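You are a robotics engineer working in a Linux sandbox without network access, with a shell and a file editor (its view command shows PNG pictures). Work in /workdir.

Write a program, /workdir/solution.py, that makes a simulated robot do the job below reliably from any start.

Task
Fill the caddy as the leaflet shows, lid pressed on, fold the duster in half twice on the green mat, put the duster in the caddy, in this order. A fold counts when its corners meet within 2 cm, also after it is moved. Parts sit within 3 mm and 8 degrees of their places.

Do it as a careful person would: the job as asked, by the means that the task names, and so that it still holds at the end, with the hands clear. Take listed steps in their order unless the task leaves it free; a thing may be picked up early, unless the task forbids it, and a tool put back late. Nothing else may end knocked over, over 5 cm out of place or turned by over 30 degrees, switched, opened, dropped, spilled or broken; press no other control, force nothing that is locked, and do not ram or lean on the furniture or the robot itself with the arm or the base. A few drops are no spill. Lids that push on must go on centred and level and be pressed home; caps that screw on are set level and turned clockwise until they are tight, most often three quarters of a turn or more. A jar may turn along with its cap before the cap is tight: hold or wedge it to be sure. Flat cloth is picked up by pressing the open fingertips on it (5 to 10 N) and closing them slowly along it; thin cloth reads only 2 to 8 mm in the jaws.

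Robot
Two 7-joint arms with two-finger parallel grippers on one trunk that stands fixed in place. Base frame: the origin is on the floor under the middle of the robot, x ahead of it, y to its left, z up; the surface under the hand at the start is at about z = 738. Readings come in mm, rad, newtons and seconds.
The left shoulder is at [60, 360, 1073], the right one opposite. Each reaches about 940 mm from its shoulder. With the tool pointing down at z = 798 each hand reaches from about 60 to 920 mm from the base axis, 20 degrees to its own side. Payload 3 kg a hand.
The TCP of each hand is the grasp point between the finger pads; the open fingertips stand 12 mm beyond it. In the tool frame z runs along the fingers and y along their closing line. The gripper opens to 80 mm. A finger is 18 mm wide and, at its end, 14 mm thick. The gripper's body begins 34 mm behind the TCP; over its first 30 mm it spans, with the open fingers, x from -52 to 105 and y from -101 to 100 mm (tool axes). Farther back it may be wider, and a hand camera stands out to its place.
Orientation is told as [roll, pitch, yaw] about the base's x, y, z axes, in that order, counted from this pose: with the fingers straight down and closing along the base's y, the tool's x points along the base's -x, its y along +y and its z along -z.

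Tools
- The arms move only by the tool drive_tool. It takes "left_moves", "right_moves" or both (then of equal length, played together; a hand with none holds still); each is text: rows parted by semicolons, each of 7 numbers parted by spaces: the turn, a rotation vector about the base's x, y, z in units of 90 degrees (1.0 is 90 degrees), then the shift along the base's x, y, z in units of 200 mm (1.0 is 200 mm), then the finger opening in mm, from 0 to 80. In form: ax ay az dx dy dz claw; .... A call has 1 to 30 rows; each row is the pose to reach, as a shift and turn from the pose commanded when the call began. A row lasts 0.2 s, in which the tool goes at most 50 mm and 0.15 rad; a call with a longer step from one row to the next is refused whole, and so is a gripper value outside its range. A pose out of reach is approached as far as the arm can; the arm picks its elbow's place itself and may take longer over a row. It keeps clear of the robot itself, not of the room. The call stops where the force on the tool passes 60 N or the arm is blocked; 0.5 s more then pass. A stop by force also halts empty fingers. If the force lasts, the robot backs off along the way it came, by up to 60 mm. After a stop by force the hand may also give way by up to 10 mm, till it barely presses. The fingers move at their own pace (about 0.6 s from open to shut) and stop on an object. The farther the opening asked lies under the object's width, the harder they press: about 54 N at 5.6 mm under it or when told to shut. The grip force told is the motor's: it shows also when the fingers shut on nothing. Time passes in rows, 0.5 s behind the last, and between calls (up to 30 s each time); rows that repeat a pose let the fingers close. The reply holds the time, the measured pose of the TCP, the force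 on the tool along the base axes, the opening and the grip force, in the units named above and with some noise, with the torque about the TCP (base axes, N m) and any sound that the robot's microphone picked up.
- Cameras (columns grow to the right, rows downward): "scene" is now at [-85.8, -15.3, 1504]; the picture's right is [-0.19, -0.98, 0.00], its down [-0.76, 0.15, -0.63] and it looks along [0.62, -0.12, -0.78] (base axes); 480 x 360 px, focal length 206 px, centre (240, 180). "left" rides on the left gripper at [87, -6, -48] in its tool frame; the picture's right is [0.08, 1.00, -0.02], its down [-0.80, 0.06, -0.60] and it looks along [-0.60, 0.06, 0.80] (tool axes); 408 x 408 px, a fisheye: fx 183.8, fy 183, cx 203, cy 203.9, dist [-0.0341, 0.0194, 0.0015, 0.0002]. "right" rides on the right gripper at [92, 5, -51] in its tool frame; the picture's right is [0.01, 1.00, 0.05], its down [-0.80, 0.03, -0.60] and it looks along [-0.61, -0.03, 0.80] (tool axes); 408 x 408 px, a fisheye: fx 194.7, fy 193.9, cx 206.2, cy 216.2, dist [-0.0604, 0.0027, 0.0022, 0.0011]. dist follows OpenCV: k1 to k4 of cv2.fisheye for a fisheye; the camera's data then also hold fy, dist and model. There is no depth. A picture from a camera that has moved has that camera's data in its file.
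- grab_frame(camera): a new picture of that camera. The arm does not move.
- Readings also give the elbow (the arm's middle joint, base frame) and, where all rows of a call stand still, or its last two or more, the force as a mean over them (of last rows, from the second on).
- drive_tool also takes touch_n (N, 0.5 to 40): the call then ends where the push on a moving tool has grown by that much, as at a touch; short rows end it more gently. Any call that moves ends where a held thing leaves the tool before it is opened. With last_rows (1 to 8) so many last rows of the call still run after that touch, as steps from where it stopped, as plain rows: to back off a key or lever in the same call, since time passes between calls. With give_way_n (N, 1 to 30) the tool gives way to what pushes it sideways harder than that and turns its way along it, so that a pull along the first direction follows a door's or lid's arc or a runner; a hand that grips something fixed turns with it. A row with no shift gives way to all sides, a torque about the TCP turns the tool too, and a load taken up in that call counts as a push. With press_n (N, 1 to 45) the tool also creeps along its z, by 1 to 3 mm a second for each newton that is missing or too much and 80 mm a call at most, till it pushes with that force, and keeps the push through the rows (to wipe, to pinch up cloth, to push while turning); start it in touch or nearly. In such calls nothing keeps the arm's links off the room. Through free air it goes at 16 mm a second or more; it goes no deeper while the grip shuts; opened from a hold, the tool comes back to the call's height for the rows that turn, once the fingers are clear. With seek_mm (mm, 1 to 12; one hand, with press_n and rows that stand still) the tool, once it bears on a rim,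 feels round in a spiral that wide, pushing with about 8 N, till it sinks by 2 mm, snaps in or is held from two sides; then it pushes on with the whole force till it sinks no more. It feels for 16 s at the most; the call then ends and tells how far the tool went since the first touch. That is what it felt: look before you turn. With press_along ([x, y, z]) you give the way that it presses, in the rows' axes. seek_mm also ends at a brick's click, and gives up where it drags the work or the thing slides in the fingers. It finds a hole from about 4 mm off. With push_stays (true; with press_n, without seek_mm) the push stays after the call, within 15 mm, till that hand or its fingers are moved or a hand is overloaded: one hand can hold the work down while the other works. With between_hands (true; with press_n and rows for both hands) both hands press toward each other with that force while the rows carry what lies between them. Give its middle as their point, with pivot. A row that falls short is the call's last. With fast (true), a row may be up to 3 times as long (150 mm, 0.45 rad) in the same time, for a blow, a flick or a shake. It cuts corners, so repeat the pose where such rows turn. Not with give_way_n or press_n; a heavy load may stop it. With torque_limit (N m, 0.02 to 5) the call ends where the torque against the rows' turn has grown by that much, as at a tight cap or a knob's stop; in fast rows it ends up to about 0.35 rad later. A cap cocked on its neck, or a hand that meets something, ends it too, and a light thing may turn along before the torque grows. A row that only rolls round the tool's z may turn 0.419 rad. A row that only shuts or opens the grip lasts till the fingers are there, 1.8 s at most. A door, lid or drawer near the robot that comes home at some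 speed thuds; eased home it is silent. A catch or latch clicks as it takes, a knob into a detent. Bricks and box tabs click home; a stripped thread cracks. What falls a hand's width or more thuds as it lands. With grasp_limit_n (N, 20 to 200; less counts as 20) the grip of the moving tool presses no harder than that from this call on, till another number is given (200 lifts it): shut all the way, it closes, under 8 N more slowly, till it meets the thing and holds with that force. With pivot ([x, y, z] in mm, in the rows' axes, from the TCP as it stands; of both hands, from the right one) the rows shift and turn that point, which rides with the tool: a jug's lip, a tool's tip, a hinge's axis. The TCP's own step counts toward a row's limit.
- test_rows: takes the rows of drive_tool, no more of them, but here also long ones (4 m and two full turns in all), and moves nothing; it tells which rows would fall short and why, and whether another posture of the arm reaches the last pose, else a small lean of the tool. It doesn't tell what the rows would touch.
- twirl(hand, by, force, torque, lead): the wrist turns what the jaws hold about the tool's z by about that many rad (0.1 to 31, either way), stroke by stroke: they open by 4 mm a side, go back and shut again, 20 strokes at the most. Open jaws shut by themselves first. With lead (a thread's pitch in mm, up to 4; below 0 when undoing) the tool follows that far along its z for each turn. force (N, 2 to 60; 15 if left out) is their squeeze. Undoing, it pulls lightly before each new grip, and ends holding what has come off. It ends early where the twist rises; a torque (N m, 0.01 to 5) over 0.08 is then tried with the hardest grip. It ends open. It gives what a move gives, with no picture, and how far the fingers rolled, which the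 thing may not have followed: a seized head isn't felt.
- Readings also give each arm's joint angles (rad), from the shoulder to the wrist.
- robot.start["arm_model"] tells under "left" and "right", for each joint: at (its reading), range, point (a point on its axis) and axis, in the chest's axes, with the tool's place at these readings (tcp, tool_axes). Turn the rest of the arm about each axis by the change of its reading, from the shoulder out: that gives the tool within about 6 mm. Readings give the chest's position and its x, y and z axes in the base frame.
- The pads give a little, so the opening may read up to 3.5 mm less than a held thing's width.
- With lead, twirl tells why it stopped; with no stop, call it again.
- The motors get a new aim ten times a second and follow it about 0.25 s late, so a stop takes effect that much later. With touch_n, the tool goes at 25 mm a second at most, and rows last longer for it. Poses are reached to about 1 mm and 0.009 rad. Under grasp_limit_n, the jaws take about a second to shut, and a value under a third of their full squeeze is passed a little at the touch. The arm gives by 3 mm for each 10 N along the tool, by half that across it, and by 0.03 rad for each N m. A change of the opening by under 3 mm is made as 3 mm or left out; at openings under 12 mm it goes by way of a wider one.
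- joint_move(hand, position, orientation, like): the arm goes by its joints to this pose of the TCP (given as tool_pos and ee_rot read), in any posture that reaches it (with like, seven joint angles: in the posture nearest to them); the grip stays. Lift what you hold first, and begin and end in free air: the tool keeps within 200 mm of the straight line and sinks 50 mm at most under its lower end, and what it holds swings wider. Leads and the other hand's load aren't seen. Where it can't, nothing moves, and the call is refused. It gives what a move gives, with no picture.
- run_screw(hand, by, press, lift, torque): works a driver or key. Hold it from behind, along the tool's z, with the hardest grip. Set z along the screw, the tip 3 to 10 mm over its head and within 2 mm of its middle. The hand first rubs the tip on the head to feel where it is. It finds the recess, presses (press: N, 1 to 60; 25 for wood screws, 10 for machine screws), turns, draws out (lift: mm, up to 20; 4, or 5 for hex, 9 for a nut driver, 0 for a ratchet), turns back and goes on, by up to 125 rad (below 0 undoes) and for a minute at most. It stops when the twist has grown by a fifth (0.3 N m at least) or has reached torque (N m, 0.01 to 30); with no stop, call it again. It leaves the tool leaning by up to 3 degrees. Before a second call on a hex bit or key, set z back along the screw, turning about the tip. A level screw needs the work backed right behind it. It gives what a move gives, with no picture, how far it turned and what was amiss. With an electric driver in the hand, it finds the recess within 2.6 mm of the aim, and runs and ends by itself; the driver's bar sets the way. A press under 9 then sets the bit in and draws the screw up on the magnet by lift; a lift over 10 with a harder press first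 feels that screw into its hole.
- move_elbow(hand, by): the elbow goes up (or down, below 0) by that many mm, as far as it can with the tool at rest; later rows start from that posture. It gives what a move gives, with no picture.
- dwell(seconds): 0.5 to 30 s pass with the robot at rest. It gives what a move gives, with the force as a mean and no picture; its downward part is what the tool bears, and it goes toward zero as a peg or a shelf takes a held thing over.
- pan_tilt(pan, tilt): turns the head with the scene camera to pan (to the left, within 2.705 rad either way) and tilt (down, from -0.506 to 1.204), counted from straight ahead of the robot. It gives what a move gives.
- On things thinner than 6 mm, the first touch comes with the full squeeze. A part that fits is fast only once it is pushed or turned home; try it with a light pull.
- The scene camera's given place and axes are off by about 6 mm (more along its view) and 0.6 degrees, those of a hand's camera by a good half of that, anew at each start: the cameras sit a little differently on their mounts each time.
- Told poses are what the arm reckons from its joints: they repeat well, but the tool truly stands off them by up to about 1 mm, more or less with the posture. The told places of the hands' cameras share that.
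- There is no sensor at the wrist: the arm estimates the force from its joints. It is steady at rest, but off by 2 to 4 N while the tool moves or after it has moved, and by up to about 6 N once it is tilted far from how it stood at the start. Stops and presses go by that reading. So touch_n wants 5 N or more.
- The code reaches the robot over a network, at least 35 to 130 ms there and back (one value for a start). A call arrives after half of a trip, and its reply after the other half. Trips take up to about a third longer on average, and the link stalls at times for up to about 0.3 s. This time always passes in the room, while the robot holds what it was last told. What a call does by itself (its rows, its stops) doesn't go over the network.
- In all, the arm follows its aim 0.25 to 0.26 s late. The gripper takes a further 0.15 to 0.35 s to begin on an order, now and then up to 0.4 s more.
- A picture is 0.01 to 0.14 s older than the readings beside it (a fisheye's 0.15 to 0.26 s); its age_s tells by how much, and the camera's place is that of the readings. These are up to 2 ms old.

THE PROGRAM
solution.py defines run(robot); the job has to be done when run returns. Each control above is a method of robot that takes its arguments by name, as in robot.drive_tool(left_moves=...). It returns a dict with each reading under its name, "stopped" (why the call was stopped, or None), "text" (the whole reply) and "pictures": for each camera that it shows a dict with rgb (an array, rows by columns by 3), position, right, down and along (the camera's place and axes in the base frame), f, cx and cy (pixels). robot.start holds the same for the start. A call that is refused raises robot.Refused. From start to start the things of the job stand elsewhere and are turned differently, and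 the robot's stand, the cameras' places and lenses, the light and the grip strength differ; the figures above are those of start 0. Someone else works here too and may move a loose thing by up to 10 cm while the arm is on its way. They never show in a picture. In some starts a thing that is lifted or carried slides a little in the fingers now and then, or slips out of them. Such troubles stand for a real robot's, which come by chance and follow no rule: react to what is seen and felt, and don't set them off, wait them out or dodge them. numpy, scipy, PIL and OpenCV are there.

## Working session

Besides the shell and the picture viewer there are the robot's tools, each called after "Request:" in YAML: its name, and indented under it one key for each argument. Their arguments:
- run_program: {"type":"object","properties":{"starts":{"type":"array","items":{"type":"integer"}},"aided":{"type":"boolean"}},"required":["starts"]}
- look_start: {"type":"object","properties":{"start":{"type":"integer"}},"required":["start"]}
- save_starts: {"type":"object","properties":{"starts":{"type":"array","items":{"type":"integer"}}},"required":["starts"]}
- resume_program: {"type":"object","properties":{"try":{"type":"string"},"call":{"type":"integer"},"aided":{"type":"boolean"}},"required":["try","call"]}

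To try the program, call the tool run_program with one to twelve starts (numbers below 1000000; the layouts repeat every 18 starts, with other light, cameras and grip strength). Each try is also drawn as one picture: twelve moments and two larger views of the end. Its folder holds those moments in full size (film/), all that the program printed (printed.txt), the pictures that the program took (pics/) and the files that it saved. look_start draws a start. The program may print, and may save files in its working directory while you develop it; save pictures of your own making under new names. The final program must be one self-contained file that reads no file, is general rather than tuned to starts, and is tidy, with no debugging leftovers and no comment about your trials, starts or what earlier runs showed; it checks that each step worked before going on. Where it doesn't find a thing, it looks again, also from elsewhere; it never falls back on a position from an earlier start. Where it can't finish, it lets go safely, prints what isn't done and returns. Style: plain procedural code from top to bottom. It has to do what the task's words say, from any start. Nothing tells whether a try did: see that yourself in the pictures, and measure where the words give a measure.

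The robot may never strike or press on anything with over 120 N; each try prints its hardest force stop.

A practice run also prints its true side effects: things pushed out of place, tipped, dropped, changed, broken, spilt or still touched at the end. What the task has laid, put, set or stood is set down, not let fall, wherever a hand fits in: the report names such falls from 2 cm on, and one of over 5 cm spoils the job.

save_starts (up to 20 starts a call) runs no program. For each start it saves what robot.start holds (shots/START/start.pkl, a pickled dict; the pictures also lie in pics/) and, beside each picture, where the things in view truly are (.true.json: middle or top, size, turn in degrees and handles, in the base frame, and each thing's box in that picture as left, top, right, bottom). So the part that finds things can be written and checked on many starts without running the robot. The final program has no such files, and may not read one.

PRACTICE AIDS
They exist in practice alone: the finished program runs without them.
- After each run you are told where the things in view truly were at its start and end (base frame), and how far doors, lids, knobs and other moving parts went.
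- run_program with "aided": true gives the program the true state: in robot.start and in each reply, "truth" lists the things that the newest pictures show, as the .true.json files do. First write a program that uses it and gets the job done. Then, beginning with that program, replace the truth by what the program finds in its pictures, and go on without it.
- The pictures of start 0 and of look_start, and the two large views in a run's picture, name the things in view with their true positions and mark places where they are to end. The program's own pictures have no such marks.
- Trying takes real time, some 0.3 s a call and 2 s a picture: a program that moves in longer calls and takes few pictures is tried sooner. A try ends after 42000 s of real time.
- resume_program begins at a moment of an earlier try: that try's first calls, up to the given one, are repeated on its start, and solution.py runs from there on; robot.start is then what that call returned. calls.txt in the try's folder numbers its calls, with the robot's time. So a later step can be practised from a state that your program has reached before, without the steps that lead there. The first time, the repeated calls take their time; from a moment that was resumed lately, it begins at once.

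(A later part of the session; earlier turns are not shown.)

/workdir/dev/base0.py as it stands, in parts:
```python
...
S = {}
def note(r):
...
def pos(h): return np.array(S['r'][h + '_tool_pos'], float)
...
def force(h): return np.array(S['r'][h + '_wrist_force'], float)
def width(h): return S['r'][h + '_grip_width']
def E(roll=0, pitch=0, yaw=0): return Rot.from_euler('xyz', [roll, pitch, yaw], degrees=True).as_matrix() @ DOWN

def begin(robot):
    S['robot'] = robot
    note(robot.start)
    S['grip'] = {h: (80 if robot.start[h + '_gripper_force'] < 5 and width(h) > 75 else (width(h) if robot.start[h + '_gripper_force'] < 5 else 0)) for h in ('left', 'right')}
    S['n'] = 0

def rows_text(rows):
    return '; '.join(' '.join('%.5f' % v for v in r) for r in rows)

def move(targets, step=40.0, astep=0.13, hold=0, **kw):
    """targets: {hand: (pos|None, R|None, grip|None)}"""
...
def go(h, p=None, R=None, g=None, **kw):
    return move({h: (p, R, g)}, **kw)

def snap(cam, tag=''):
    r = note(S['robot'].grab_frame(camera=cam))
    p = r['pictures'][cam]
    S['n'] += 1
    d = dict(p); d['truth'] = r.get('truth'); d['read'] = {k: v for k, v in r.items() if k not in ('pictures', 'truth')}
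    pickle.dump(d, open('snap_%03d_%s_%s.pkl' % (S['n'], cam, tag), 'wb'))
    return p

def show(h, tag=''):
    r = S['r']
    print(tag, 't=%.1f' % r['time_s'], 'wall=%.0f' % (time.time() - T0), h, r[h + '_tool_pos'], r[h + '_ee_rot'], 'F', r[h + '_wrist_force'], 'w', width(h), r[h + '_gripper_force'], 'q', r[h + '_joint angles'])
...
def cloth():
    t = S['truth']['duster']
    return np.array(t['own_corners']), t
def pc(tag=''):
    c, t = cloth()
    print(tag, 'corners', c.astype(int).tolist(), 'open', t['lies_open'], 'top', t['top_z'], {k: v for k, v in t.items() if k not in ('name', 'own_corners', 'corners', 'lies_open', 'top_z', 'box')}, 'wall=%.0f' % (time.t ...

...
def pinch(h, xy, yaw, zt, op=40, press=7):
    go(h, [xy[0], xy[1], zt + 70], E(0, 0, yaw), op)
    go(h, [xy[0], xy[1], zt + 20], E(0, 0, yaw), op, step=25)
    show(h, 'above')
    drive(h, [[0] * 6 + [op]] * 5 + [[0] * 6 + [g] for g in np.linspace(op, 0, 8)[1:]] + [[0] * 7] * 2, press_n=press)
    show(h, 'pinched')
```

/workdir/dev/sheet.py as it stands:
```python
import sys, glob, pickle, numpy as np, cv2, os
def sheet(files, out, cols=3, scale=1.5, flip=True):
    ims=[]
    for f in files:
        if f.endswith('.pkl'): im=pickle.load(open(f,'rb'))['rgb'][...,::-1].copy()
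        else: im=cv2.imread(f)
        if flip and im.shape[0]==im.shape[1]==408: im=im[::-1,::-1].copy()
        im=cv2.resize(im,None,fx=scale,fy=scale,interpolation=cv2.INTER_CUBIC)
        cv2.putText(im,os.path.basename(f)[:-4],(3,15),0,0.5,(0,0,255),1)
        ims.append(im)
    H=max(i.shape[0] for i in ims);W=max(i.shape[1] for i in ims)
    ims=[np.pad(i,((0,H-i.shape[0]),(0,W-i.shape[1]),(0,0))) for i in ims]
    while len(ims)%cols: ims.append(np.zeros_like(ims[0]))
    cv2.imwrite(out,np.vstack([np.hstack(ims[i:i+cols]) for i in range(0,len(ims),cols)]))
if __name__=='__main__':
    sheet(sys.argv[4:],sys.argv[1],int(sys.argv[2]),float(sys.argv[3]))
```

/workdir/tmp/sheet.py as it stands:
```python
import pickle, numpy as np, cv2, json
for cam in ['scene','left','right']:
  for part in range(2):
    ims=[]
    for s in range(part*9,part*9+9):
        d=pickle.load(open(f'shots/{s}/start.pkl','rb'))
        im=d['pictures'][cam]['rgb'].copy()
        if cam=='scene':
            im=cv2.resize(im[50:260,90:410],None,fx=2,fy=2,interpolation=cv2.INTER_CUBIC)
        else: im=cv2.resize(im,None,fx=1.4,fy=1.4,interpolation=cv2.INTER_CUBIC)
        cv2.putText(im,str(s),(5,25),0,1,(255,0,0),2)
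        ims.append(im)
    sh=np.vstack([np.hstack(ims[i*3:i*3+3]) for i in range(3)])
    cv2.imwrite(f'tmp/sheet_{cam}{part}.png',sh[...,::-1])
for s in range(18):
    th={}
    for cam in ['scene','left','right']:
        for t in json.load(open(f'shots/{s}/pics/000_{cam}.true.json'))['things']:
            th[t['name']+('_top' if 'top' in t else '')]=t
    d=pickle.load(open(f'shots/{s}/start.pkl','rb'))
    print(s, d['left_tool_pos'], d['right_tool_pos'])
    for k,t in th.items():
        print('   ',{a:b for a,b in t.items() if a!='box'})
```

View /workdir/tmp/a.png

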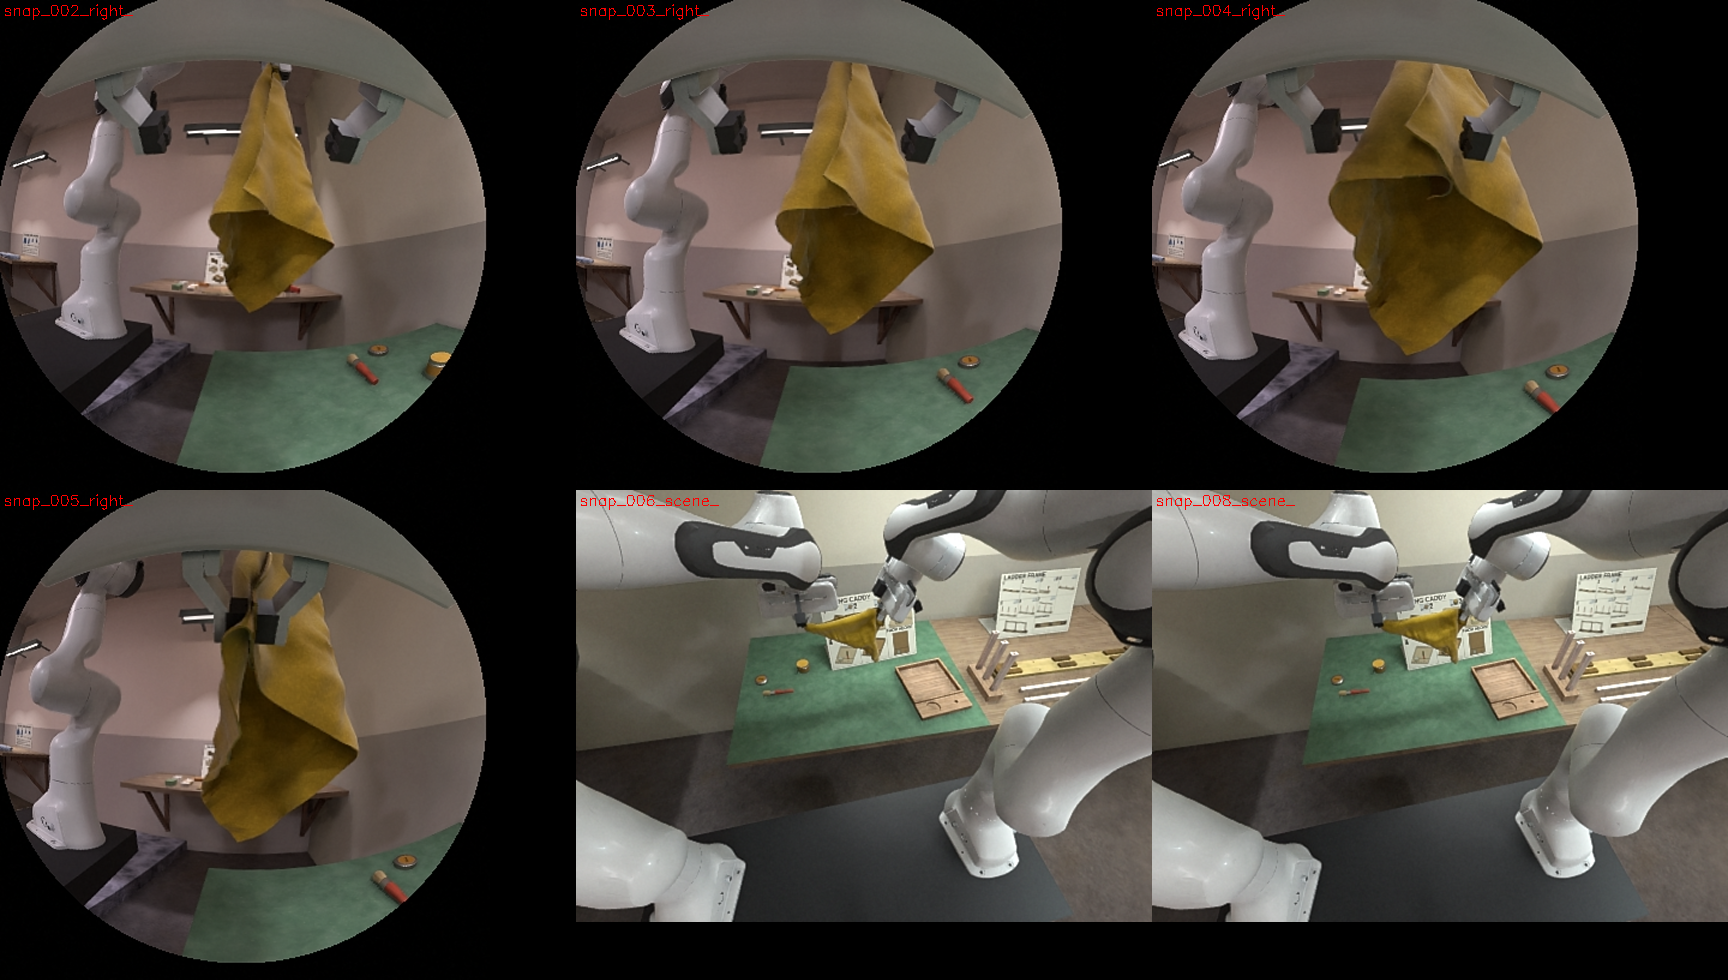

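```bash
cd /workdir && cat dev/base0.py > solution.py; cat >> solution.py <<'E'

def run(robot):
    begin(robot)
    snap('scene'); pc()
    c, _ = cloth()
    B = c[0]
    R = E(0, -60, 90)
    go('right', B + [0, -110, 0], R, 40)
    go('right', B + [4, -3, 8], R, 40); show('right'); snap('right')
    go('right', g=0, hold=2); show('right'); snap('right'); pc()
    move({'left': ([560, 70, 1100], None, None), 'right': ([560, -160, 1100], E(0, -30, 90), None)}); show('left'); show('right'); snap('scene'); pc()
    for i in range(5):
        go('right', pos('right') + [0, -12, 0], hold=3); show('left'); show('right'); snap('scene'); pc()
        if abs(force('right')[1]) > 4: break
    snap('left'); snap('right')
    def both(d, **kw):
        move({h: (pos(h) + d, None, None) for h in ('left', 'right')}, **kw)
    both([100, 0, -80]); snap('scene'); pc()
    both([-60, 0, -100]); snap('scene'); pc()
    both([-210, 0, -150]); snap('scene'); pc(); snap('left')
E
```

```text
(no output)
```

Request:
resume_program:
  try: "006_start0"
  call: 14
  aided: true

```text
start 0: the program ran to its end; ended at 34 s after 19 calls; force stops 0; side effects: duster is still touched; picture: runs/008_start0/film.png
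truly, at the start (base frame, mm): wax tin middle [774.0, 75.0, 757.0], turned 113.0 degrees; wax brush middle [653.0, 185.0, 747.0], turned 169.0 degrees; tin lid middle [744.0, 258.0, 743.0], turned 63.0 degrees; duster middle [500.0, 203.0, 754.0], its own corners [[593.0, 241.0, 739.0], [589.0, 159.0, 752.0], [394.0, 193.0, 738.0], [473.0, 301.0, 738.0]], 27% lying open; green mat top [699.0, -129.0, 738.0], turned -92.0 degrees; caddy top [583.0, -429.0, 743.0], turned -85.0 degrees; caddy middle [548.0, -432.0, 752.0], turned -85.0 degrees; waxing caddy leaflet middle [848.0, -241.0, 865.0], turned -85.0 degrees
truly, at the end (base frame, mm): wax tin middle [774.0, 75.0, 757.0], turned 113.0 degrees; wax brush middle [653.0, 185.0, 747.0], turned 169.0 degrees; tin lid middle [744.0, 258.0, 743.0], turned 63.0 degrees; duster middle [482.0, -7.0, 745.0], its own corners [[389.0, -173.0, 761.0], [394.0, 70.0, 769.0], [581.0, 49.0, 738.0], [656.0, -94.0, 738.0]], 69% lying open; green mat top [699.0, -129.0, 738.0], turned -92.0 degrees; caddy middle [548.0, -432.0, 752.0], turned -85.0 degrees
 corners [[413, 39, 1020], [475, 100, 1250], [443, 99, 1007], [430, 144, 889]] open 0.14 top 1266.0 {'centre': [446.0, 102.0, 1075.0]} wall=5 t 20.3
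 t=23.0 wall=12 right [417.3, 36.6, 1027.8] [0.01, -1.049, 1.567] F [-6.4, -1.9, -2.3] w 40.0 0.0 q [1.396, -0.129, -0.677, 2.471, 1.611, 0.658, -2.213]
 t=24.8 wall=16 right [417.2, 36.8, 1027.8] [0.009, -1.051, 1.569] F [-6.6, -1.6, -2.7] w 1.7 54.3 q [1.395, -0.129, -0.677, 2.471, 1.613, 0.661, -2.217]
 corners [[417, 40, 1019], [476, 100, 1250], [448, 114, 1009], [434, 146, 889]] open 0.13 top 1266.0 {'centre': [444.0, 105.0, 1075.0]} wall=17 t 24.8
 t=27.6 wall=24 left [559.8, 70.5, 1099.6] [-0.009, -0.003, 0.005] F [-0.7, -1.2, -0.6] w 2.2 54.1 q [0.286, 0.068, 0.243, 1.915, -0.012, 1.155, 0.538]
 t=27.6 wall=24 right [560.1, -160.1, 1100.4] [0.0, -0.527, 1.569] F [-2.7, 2.5, 1.0] w 1.7 53.9 q [0.997, -0.147, -0.726, 2.192, 0.503, 0.972, -1.569]
 corners [[560, -162, 1091], [562, 70, 1098], [519, 21, 857], [534, -123, 812]] open 0.13 top 1115.0 {'centre': [544.0, -15.0, 973.0]} wall=25 t 27.6
 t=29.0 wall=27 left [559.8, 69.7, 1099.8] [-0.009, -0.003, 0.005] F [0.1, -3.4, -0.6] w 2.2 54.4 q [0.286, 0.068, 0.244, 1.913, -0.01, 1.155, 0.539]
 t=29.0 wall=27 right [559.2, -170.7, 1100.3] [0.002, -0.522, 1.571] F [-4.1, 4.5, -0.6] w 1.7 53.8 q [0.983, -0.159, -0.73, 2.199, 0.485, 0.981, -1.574]
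 corners [[559, -172, 1091], [562, 69, 1098], [510, 28, 857], [541, -129, 811]] open 0.11 top 1115.0 {'centre': [542.0, -18.0, 974.0]} wall=28 t 29.0
 corners [[660, -173, 1011], [663, 70, 1019], [620, 32, 776], [646, -124, 738]] open 0.1 top 1036.0 {'centre': [651.0, -16.0, 895.0]} wall=32 t 30.6
 corners [[599, -173, 911], [603, 70, 919], [601, 34, 739], [669, -120, 738]] open 0.27 top 936.0 {'centre': [584.0, -16.0, 811.0]} wall=36 t 31.8
 corners [[389, -173, 761], [394, 70, 769], [581, 49, 738], [656, -94, 738]] open 0.69 top 786.0 {'centre': [482.0, -7.0, 745.0]} wall=43 t 33.8
```

```bash
cd /workdir && ls runs/008_start0/; python3 dev/sheet.py tmp/a.png 3 1.2 runs/008_start0/snap_00[3567]*.pkl runs/008_start0/snap_01*.pkl
```

```text
calls.txt
film
film.png
pics
printed.txt
snap_001_scene_.pkl
snap_002_right_.pkl
snap_003_right_.pkl
snap_004_scene_.pkl
snap_005_scene_.pkl
snap_006_left_.pkl
snap_007_right_.pkl
snap_008_scene_.pkl
snap_009_scene_.pkl
snap_010_scene_.pkl
snap_011_left_.pkl
solution.py
```

View /workdir/tmp/a.png

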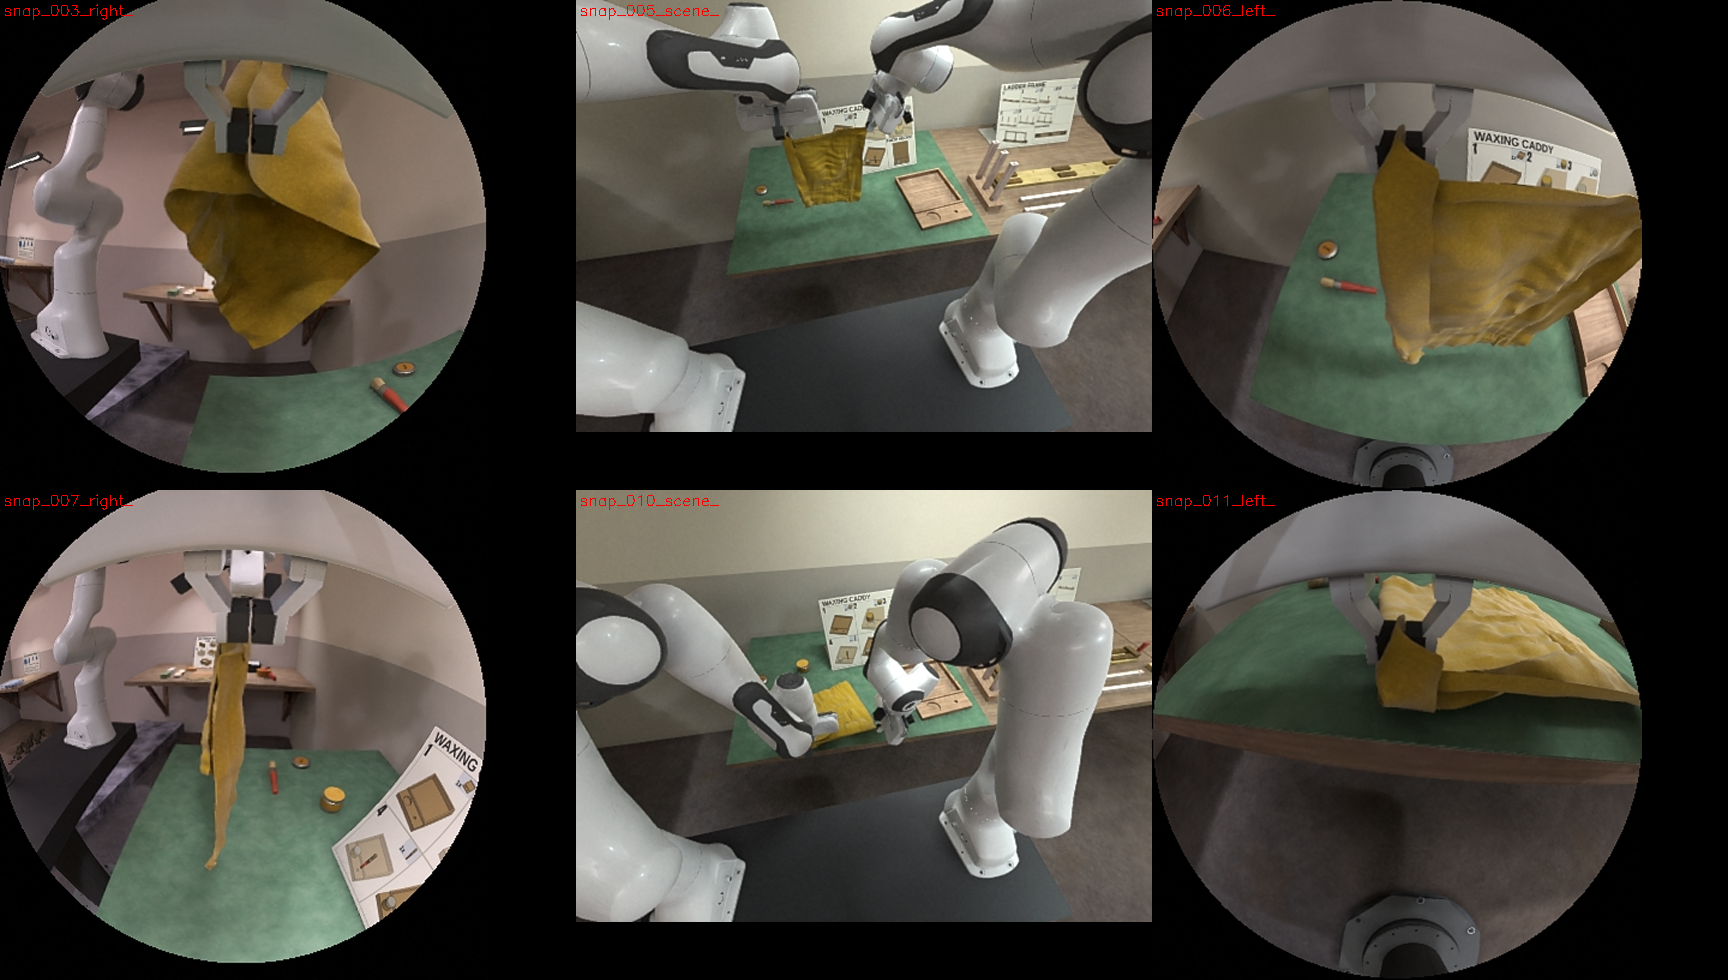

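```bash
cd /workdir && tail -3 runs/008_start0/calls.txt; cat dev/base0.py > solution.py; cat >> solution.py <<'E'

def run(robot):
    begin(robot)
    move({'left': (None, None, 40), 'right': (None, None, 40)}, hold=2)
    move({'left': (pos('left') + [0, 0, 100], None, 80), 'right': (pos('right') + [0, -60, 100], None, 80)})
    go('right', [450, -350, 1000], E())
    go('left', [570, -40, 930], E(0, 25, 0)); snap('left'); pc(); snap('scene')
    go('left', [620, -40, 830], E(0, 20, 0)); snap('left')
    go('left', [620, -40, 780], E(0, 0, 0)); snap('left')
    go('left', [570, -40, 930], E(0, 25, 0))
    note(robot.dwell(seconds=10)); snap('left'); pc()
E
```

```text
31 33.8 s drive_tool
32 33.8 s grab_frame
33 33.9 s grab_frame
```

Request:
resume_program:
  try: "008_start0"
  call: 33
  aided: true

```text
start 0: the program ran to its end; ended at 59 s after 13 calls; force stops 0; side effects: none; picture: runs/009_start0/film.png
truly, at the start (base frame, mm): wax tin middle [774.0, 75.0, 757.0], turned 113.0 degrees; wax brush middle [653.0, 185.0, 747.0], turned 169.0 degrees; tin lid middle [744.0, 258.0, 743.0], turned 63.0 degrees; duster middle [500.0, 203.0, 754.0], its own corners [[593.0, 241.0, 739.0], [589.0, 159.0, 752.0], [394.0, 193.0, 738.0], [473.0, 301.0, 738.0]], 27% lying open; green mat top [699.0, -129.0, 738.0], turned -92.0 degrees; caddy top [583.0, -429.0, 743.0], turned -85.0 degrees; caddy middle [548.0, -432.0, 752.0], turned -85.0 degrees; waxing caddy leaflet middle [848.0, -241.0, 865.0], turned -85.0 degrees
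truly, at the end (base frame, mm): wax tin middle [774.0, 75.0, 757.0], turned 113.0 degrees; wax brush middle [653.0, 185.0, 747.0], turned 169.0 degrees; tin lid middle [744.0, 258.0, 743.0], turned 63.0 degrees; duster middle [476.0, -11.0, 738.0], its own corners [[379.0, -181.0, 738.0], [342.0, 51.0, 689.0], [581.0, 49.0, 738.0], [656.0, -94.0, 738.0]], 77% lying open; green mat top [699.0, -129.0, 738.0], turned -92.0 degrees; caddy top [583.0, -429.0, 743.0], turned -85.0 degrees; caddy middle [548.0, -432.0, 752.0], turned -85.0 degrees; ladder rung middle [466.0, -655.0, 848.0], turned -92.0 degrees; ladder rung middle [529.0, -657.0, 848.0], turned -92.0 degrees; waxing caddy leaflet middle [848.0, -241.0, 865.0], turned -85.0 degrees; ladder rung middle [591.0, -660.0, 848.0], turned -92.0 degrees; rung stand middle [529.0, -657.0, 753.0], turned -2.0 degrees
 corners [[379, -181, 738], [342, 51, 689], [581, 49, 738], [656, -94, 738]] open 0.77 top 755.0 {'centre': [476.0, -11.0, 738.0]} wall=53 t 44.8
 corners [[379, -181, 738], [342, 51, 689], [581, 49, 738], [656, -94, 738]] open 0.77 top 755.0 {'centre': [476.0, -11.0, 738.0]} wall=62 t 59.3
```

```bash
cd /workdir && python3 dev/sheet.py tmp/a.png 2 2 runs/009_start0/snap_00[1345]*.pkl
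```

```text
(no output)
```

View /workdir/tmp/a.png

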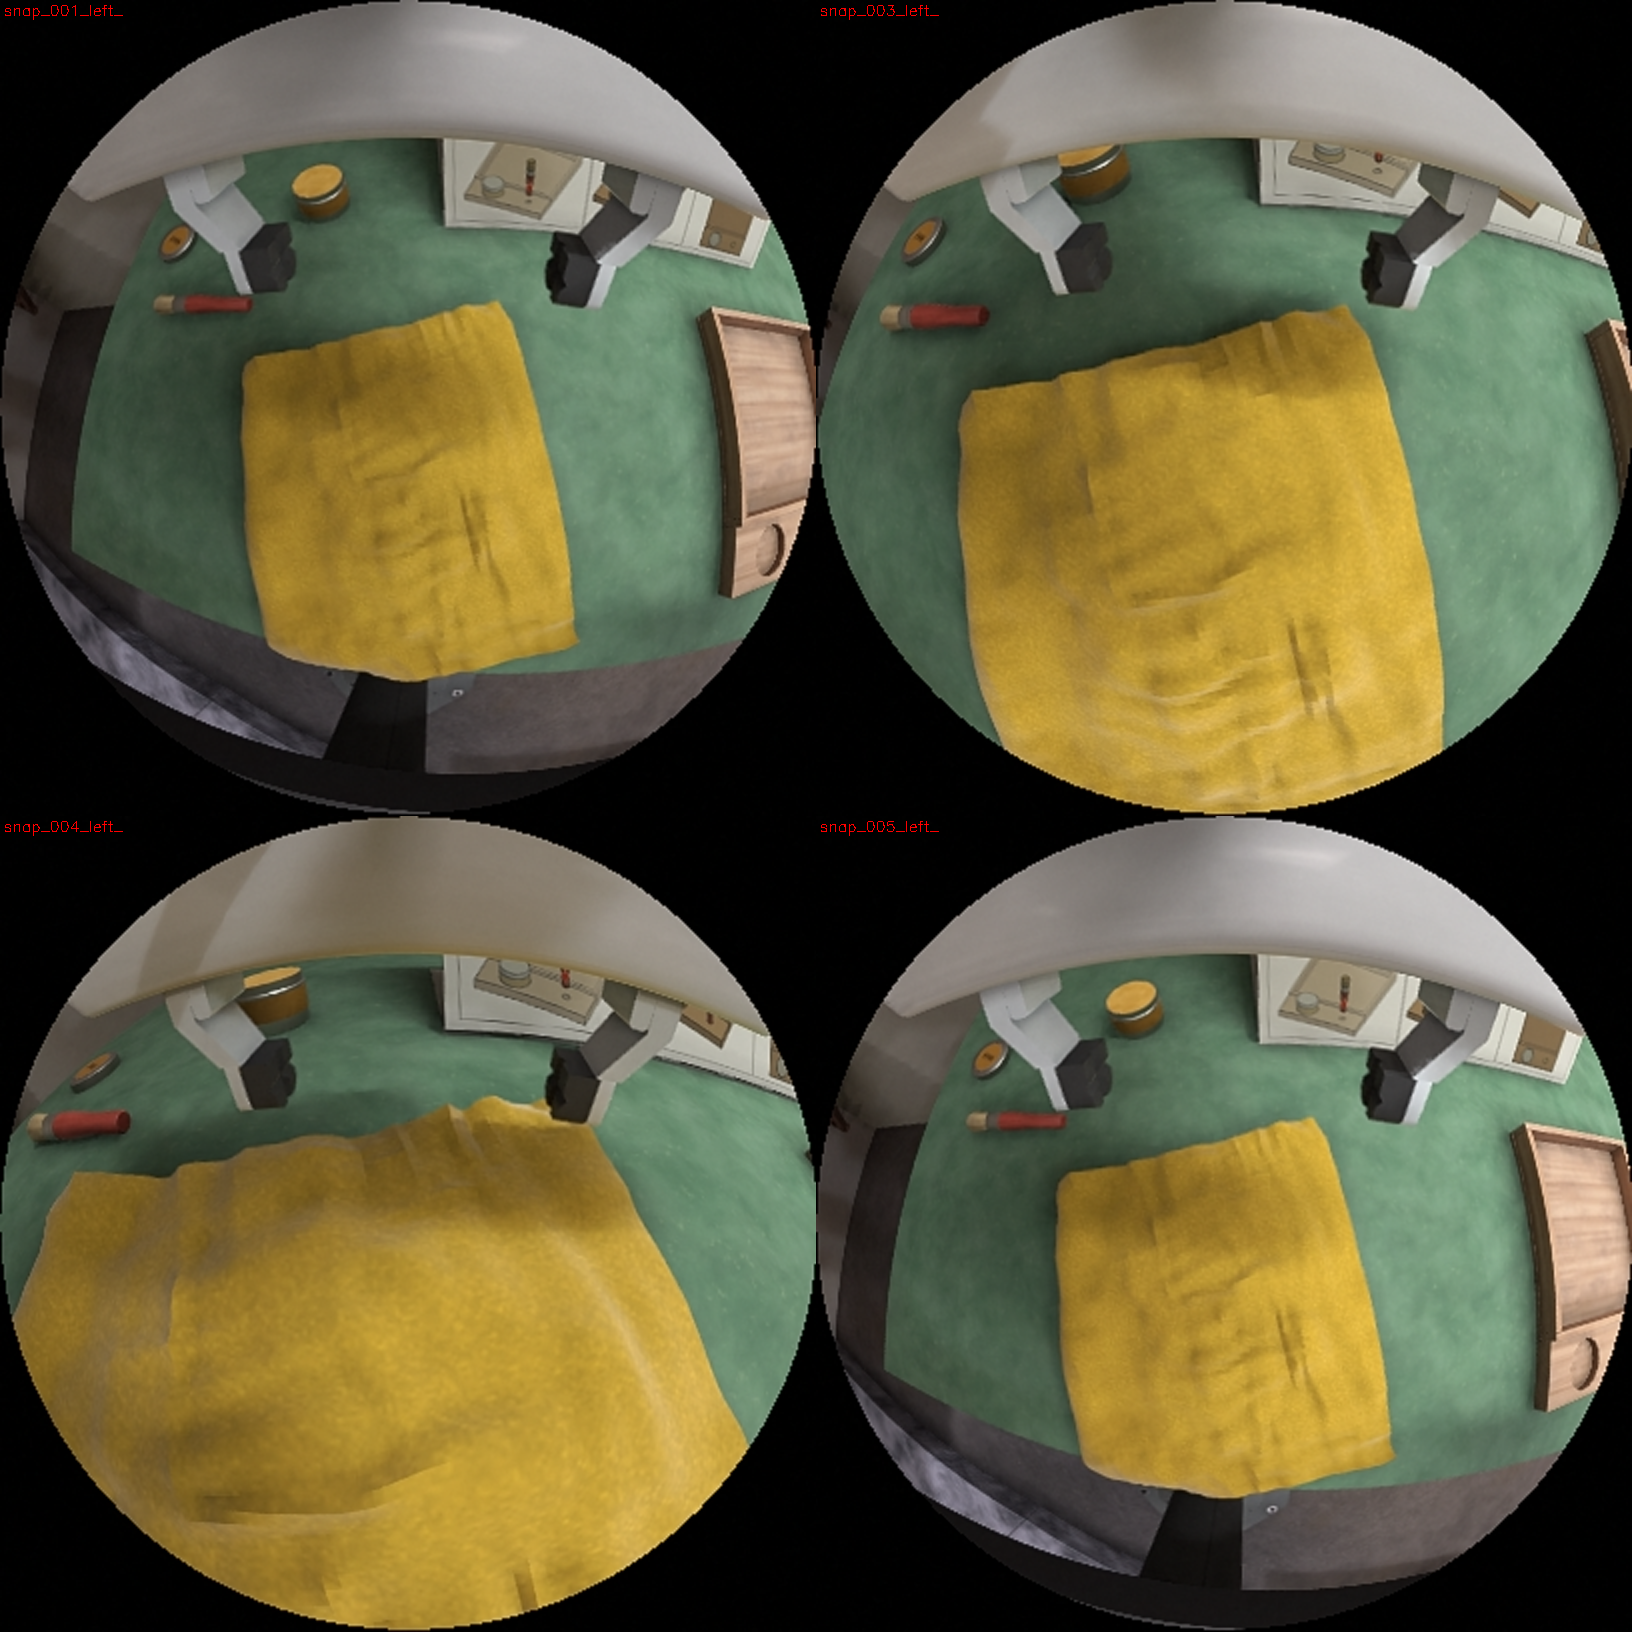

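```bash
cd /workdir && cat runs/009_start0/calls.txt | tail -13; cat >> dev/base0.py <<'E'

def drive2(rows, **kw):
    r = note(S['robot'].drive_tool(**{h + '_moves': rows_text(x) for h, x in rows.items()}, **kw))
    for h in rows: S['grip'][h] = rows[h][-1][6]
    if r['stopped']: print('  stopped:', r['stopped'])
    return r
def both(d, **kw):
    return move({h: (pos(h) + d, None, None) for h in ('left', 'right')}, **kw)
E
cat dev/base0.py > solution.py; cat >> solution.py <<'E'

def run(robot):
    begin(robot)
    go('left', [560, 35, 850], E(0, 0, -70))
    pinch('left', [560, 33], -70, 738, op=30); snap('left')
    go('right', [625, -95, 850], E(0, 0, 110))
    pinch('right', [625, -92], 110, 738, op=30); snap('right'); pc()
    both([0, 0, 30]); snap('left'); snap('right'); pc()
    for i in range(14):
        d = pos('left') - pos('right'); d /= np.linalg.norm(d)
        go('right', pos('right') - 12 * d, hold=2); snap('scene'); print(np.linalg.norm(pos('left') - pos('right')), force('left'), force('right'), width('left'), width('right')); pc()
        if (force('right') - force('left')) @ d > 30: break
    snap('left'); snap('right')
E
```

```text
34 36.4 s drive_tool
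35 38.2 s drive_tool
36 42.2 s drive_tool
37 44.8 s drive_tool
38 44.9 s grab_frame
39 44.9 s grab_frame
40 46.1 s drive_tool
41 46.1 s grab_frame
42 47.4 s drive_tool
43 47.4 s grab_frame
44 48.8 s drive_tool
45 59.3 s dwell
46 59.4 s grab_frame
```

Request:
resume_program:
  try: "009_start0"
  call: 39
  aided: true

```text
start 0: the program ran to its end; ended at 86 s after 43 calls; force stops 0; side effects: waxkit leaflet is still touched; duster is still touched; picture: runs/010_start0/film.png
truly, at the start (base frame, mm): wax tin middle [774.0, 75.0, 757.0], turned 113.0 degrees; wax brush middle [653.0, 185.0, 747.0], turned 169.0 degrees; tin lid middle [744.0, 258.0, 743.0], turned 63.0 degrees; duster middle [500.0, 203.0, 754.0], its own corners [[593.0, 241.0, 739.0], [589.0, 159.0, 752.0], [394.0, 193.0, 738.0], [473.0, 301.0, 738.0]], 27% lying open; green mat top [699.0, -129.0, 738.0], turned -92.0 degrees; caddy top [583.0, -429.0, 743.0], turned -85.0 degrees; caddy middle [548.0, -432.0, 752.0], turned -85.0 degrees; waxing caddy leaflet middle [848.0, -241.0, 865.0], turned -85.0 degrees
truly, at the end (base frame, mm): wax tin middle [774.0, 75.0, 757.0], turned 113.0 degrees; wax brush middle [653.0, 185.0, 747.0], turned 169.0 degrees; tin lid middle [744.0, 258.0, 743.0], turned 63.0 degrees; duster middle [481.0, -9.0, 741.0], its own corners [[396.0, -188.0, 738.0], [339.0, 51.0, 694.0], [578.0, 44.0, 738.0], [662.0, -67.0, 738.0]], 75% lying open; green mat top [699.0, -129.0, 738.0], turned -92.0 degrees; caddy top [583.0, -429.0, 743.0], turned -85.0 degrees; waxing caddy leaflet middle [849.0, -242.0, 865.0], turned -85.0 degrees; caddy middle [548.0, -432.0, 752.0], turned -85.0 degrees; ladder rung middle [591.0,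 -660.0, 848.0], turned -92.0 degrees
0, 741.0]} wall=77 t 72.0
175.2731867685414 [ 0.2 -0.6 -3.4] [-1.1  0.1 -1. ] 1.6 0.0
 corners [[396, -188, 738], [339, 51, 694], [578, 44, 738], [662, -67, 738]] open 0.75 top 779.0 {'centre': [481.0, -9.0, 741.0]} wall=81 t 73.2
187.61580423834235 [ 0.1 -0.7 -3.5] [-1.   0.7 -1.6] 1.6 0.0
 corners [[396, -188, 738], [339, 51, 694], [578, 44, 738], [662, -67, 738]] open 0.75 top 779.0 {'centre': [481.0, -9.0, 741.0]} wall=86 t 74.4
199.15742516913596 [ 0.2 -0.7 -3.2] [-1.4 -0.2 -1.5] 1.6 0.0
 corners [[396, -188, 738], [339, 51, 694], [578, 44, 738], [662, -67, 738]] open 0.75 top 779.0 {'centre': [481.0, -9.0, 741.0]} wall=91 t 75.6
211.36804394231405 [ 0.2 -0.7 -3.3] [-2.2  0.4 -1.2] 1.6 0.0
 corners [[396, -188, 738], [339, 51, 694], [578, 44, 738], [662, -67, 738]] open 0.75 top 779.0 {'centre': [481.0, -9.0, 741.0]} wall=97 t 76.8
223.36434361822387 [ 0.2 -0.7 -3.3] [-2.6 -0.6 -1.7] 1.6 0.0
 corners [[396, -188, 738], [339, 51, 694], [578, 44, 738], [662, -67, 738]] open 0.75 top 779.0 {'centre': [481.0, -9.0, 741.0]} wall=102 t 78.0
235.15650107960013 [ 0.2 -0.8 -3.3] [-1.8 -0.8 -0.2] 1.6 0.0
 corners [[396, -188, 738], [339, 51, 694], [578, 44, 738], [662, -67, 738]] open 0.75 top 779.0 {'centre': [481.0, -9.0, 741.0]} wall=108 t 79.2
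247.36897541931162 [ 0.3 -0.7 -3.1] [-2.   1.2 -1.9] 1.6 0.0
 corners [[396, -188, 738], [339, 51, 694], [578, 44, 738], [662, -67, 738]] open 0.75 top 779.0 {'centre': [481.0, -9.0, 741.0]} wall=113 t 80.4
259.3690228226956 [ 0.1 -0.7 -3.3] [-1.6  2.2 -3.1] 1.6 0.0
 corners [[396, -188, 738], [339, 51, 694], [578, 44, 738], [662, -67, 738]] open 0.75 top 779.0 {'centre': [481.0, -9.0, 741.0]} wall=119 t 81.6
271.41044563538816 [ 0.2 -0.8 -3.3] [-1.9  2.2 -1.9] 1.6 0.0
 corners [[396, -188, 738], [339, 51, 694], [578, 44, 738], [662, -67, 738]] open 0.75 top 779.0 {'centre': [481.0, -9.0, 741.0]} wall=125 t 82.8
283.400317572158 [ 0.2 -0.8 -3.3] [-1.9  1.9 -2. ] 1.6 0.0
 corners [[396, -188, 738], [339, 51, 694], [578, 44, 738], [662, -67, 738]] open 0.75 top 779.0 {'centre': [481.0, -9.0, 741.0]} wall=131 t 84.0
295.0231516339014 [ 0.2 -0.6 -3.2] [-1.4  1.5 -2.4] 1.6 0.0
 corners [[396, -188, 738], [339, 51, 694], [578, 44, 738], [662, -67, 738]] open 0.75 top 779.0 {'centre': [481.0, -9.0, 741.0]} wall=136 t 85.1
307.4006018211415 [ 0.3 -0.7 -3.2] [-2.1  2.3 -0.4] 1.6 0.0
 corners [[396, -188, 738], [339, 51, 694], [578, 44, 738], [662, -67, 738]] open 0.75 top 779.0 {'centre': [481.0, -9.0, 741.0]} wall=142 t 86.3
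```

```bash
cd /workdir && head -12 runs/010_start0/printed.txt; sed -n 40,60p runs/010_start0/calls.txt; python3 dev/sheet.py tmp/a.png 3 1.3 runs/010_start0/snap_00[12345]*.pkl
```

```text
above t=50.0 wall=14 left [559.7, 32.2, 758.6] [0.002, 0.0, -1.225] F [-0.6, -1.6, -1.8] w 29.8 0.0 q [0.276, 0.7, 0.288, 1.984, -0.386, 0.508, -0.386]
pinched t=58.9 wall=38 left [560.9, 31.9, 751.6] [0.009, 0.004, -1.227] F [0.0, -1.0, 7.1] w 1.6 21.9 q [0.29, 0.717, 0.272, 1.972, -0.4, 0.501, -0.375]
above t=65.3 wall=57 right [625.1, -91.8, 757.5] [0.003, -0.002, 1.923] F [-1.8, -0.4, -1.5] w 30.2 0.1 q [0.234, 0.747, 0.208, 1.871, -0.265, 0.555, -1.311]
  stopped: stopped in row 8 (right hand): the held thing left the tool; the commanded pose is now the measured one
pinched t=68.3 wall=65 right [626.3, -90.8, 752.1] [-0.002, -0.005, 1.925] F [-2.9, -0.6, -1.1] w 15.0 0.0 q [0.232, 0.759, 0.208, 1.866, -0.269, 0.539, -1.309]
 corners [[396, -188, 738], [339, 51, 693], [570, 48, 738], [662, -76, 738]] open 0.76 top 756.0 {'centre': [481.0, -9.0, 738.0]} wall=65 t 68.3
 corners [[396, -188, 738], [339, 51, 694], [578, 44, 738], [662, -67, 738]] open 0.75 top 779.0 {'centre': [481.0, -9.0, 741.0]} wall=70 t 69.6
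151.28466544894764 [ 0.1 -0.6 -3.5] [-2.7 -0.1 -2.4] 1.6 0.0
 corners [[396, -188, 738], [339, 51, 694], [578, 44, 738], [662, -67, 738]] open 0.75 top 779.0 {'centre': [481.0, -9.0, 741.0]} wall=73 t 70.8
163.14931811074172 [ 0.1 -0.6 -3.6] [-2.2  1.7 -1.5] 1.6 0.0
 corners [[396, -188, 738], [339, 51, 694], [578, 44, 738], [662, -67, 738]] open 0.75 top 779.0 {'centre': [481.0, -9.0, 741.0]} wall=77 t 72.0
175.2731867685414 [ 0.2 -0.6 -3.4] [-1.1  0.1 -1. ] 1.6 0.0
40 47.6 s drive_tool
41 49.0 s drive_tool
42 50.0 s drive_tool
43 58.9 s drive_tool
44 59.0 s grab_frame
45 62.5 s drive_tool
46 64.0 s drive_tool
47 65.3 s drive_tool
48 68.3 s drive_tool
49 68.3 s grab_frame
50 69.6 s drive_tool
51 69.6 s grab_frame
52 69.7 s grab_frame
53 70.8 s drive_tool
54 70.9 s grab_frame
55 72.0 s drive_tool
56 72.0 s grab_frame
57 73.2 s drive_tool
58 73.2 s grab_frame
59 74.4 s drive_tool
60 74.4 s grab_frame
```

View /workdir/tmp/a.png

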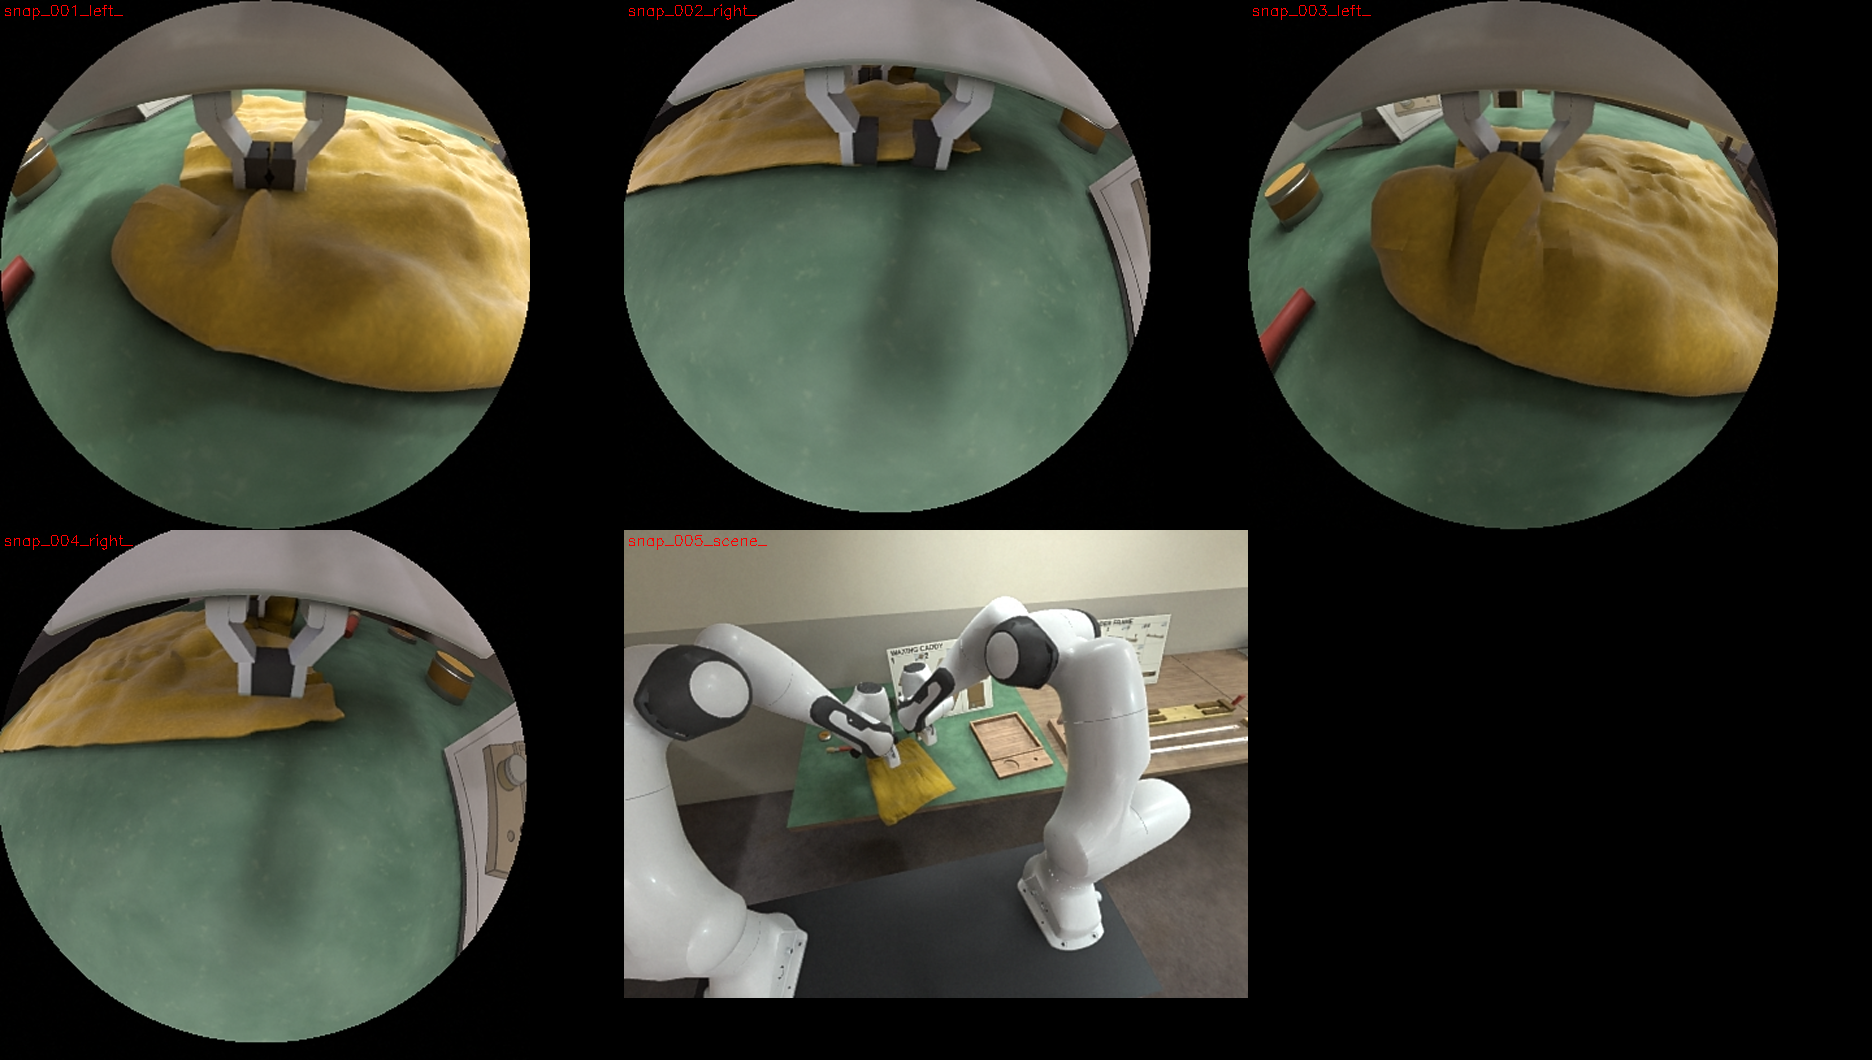

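```bash
cd /workdir && cat dev/base0.py > solution.py; cat >> solution.py <<'E'

def run(robot):
    begin(robot)
    go('left', [620, -80, 850], E(0, 0, 20))
    pinch('left', [625, -80], 20, 738, op=30); snap('left'); pc()
    go('left', [625, -80, 790]); snap('left'); pc()
    go('left', [620, 60, 790], E(0, 0, -20)); snap('left'); pc()
    c, _ = cloth()
    u = c[3] - c[0]; u[2] = 0; u /= np.linalg.norm(u); v = np.array([-u[1], u[0], 0])
    p = c[0] + 25 * u + 25 * v
    yaw = np.degrees(np.arctan2(u[1], u[0]))
    go('right', p + [0, 0, 100], E(0, 0, yaw))
    pinch('right', p, yaw, 738, op=30); snap('right'); pc()
    both([0, 0, 100]); snap('left'); snap('right'); pc()
    L = np.linalg.norm(pos('left') - pos('right')); print(L)
    for a in (60, 75, 90):
        d = np.array([np.cos(np.radians(a)), np.sin(np.radians(a)), 0]); m = np.array([520, -30, 1100])
        move({'left': (m + d * L / 2, E(), None), 'right': (m - d * L / 2, E(0, 0, a), None)})
    snap('scene'); snap('left'); snap('right'); pc()
    rows = [[0, 0, 0, 0.25 * s, 0, 0.1 * s, 0] for s in (1, -1, 1, -1, 1, -1, 0, 0)]
    drive2({'left': rows, 'right': rows}, fast=True)
    note(robot.dwell(seconds=2))
    snap('scene'); snap('left'); snap('right'); pc()
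E
```

```text
(no output)
```

Request:
resume_program:
  try: "009_start0"
  call: 39
  aided: true

```text
start 0: the program ran to its end; ended at 84 s after 28 calls; force stops 0; side effects: duster is still touched; picture: runs/011_start0/film.png
truly, at the start (base frame, mm): wax tin middle [774.0, 75.0, 757.0], turned 113.0 degrees; wax brush middle [653.0, 185.0, 747.0], turned 169.0 degrees; tin lid middle [744.0, 258.0, 743.0], turned 63.0 degrees; duster middle [500.0, 203.0, 754.0], its own corners [[593.0, 241.0, 739.0], [589.0, 159.0, 752.0], [394.0, 193.0, 738.0], [473.0, 301.0, 738.0]], 27% lying open; green mat top [699.0, -129.0, 738.0], turned -92.0 degrees; caddy top [583.0, -429.0, 743.0], turned -85.0 degrees; caddy middle [548.0, -432.0, 752.0], turned -85.0 degrees; waxing caddy leaflet middle [848.0, -241.0, 865.0], turned -85.0 degrees
truly, at the end (base frame, mm): wax tin middle [774.0, 75.0, 757.0], turned 113.0 degrees; wax brush middle [653.0, 185.0, 747.0], turned 169.0 degrees; tin lid middle [744.0, 258.0, 743.0], turned 63.0 degrees; duster middle [521.0, -29.0, 973.0], its own corners [[527.0, -161.0, 1068.0], [508.0, -162.0, 844.0], [538.0, 113.0, 838.0], [544.0, 75.0, 1078.0]], 12% lying open; green mat top [699.0, -129.0, 738.0], turned -92.0 degrees; caddy top [583.0, -429.0, 743.0], turned -85.0 degrees; waxing caddy leaflet middle [848.0, -241.0, 865.0], turned -85.0 degrees
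above t=49.0 wall=3 left [625.0, -79.5, 758.1] [0.0, 0.009, 0.346] F [0.1, -1.6, -1.6] w 29.8 0.1 q [0.588, 0.956, 0.089, 1.433, -0.096, 0.763, 1.056]
pinched t=57.4 wall=27 left [625.6, -80.6, 751.7] [-0.007, 0.004, 0.346] F [-0.7, -3.3, 6.0] w 2.1 14.3 q [0.59, 0.97, 0.087, 1.428, -0.096, 0.744, 1.056]
 corners [[396, -190, 738], [338, 50, 695], [586, 46, 738], [652, -84, 738]] open 0.76 top 754.0 {'centre': [483.0, -15.0, 738.0]} wall=28 t 57.4
 corners [[398, -194, 738], [334, 49, 700], [586, 47, 739], [650, -83, 764]] open 0.76 top 786.0 {'centre': [485.0, -18.0, 742.0]} wall=32 t 58.3
 corners [[494, -153, 738], [339, 34, 700], [583, 86, 738], [639, 45, 767]] open 0.63 top 789.0 {'centre': [496.0, 32.0, 743.0]} wall=39 t 60.2
above t=64.9 wall=56 right [489.0, -118.0, 758.2] [0.002, 0.0, 0.939] F [-1.7, 0.6, -1.3] w 30.2 0.1 q [0.323, 0.499, 0.15, 2.372, -0.253, 0.284, -0.243]
pinched t=73.3 wall=94 right [489.9, -117.4, 751.7] [-0.005, 0.0, 0.937] F [-3.4, -0.8, 7.2] w 1.6 27.1 q [0.342, 0.518, 0.131, 2.363, -0.264, 0.272, -0.227]
 corners [[486, -144, 738], [341, 27, 703], [583, 87, 738], [639, 46, 765]] open 0.62 top 789.0 {'centre': [498.0, 30.0, 743.0]} wall=95 t 73.3
 corners [[489, -140, 816], [341, 1, 722], [583, 88, 738], [638, 44, 867]] open 0.53 top 889.0 {'centre': [515.0, 16.0, 781.0]} wall=101 t 74.5
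225.30479355752735
 corners [[529, -162, 1068], [542, -168, 849], [548, 100, 840], [544, 74, 1079]] open 0.13 top 1100.0 {'centre': [522.0, -32.0, 975.0]} wall=112 t 78.5
 corners [[527, -161, 1068], [506, -162, 844], [537, 113, 838], [544, 75, 1078]] open 0.12 top 1100.0 {'centre': [520.0, -29.0, 973.0]} wall=128 t 83.8
```

```bash
cd /workdir && python3 dev/sheet.py tmp/a.png 4 1.0 runs/011_start0/snap_*.pkl
```

```text
(no output)
```

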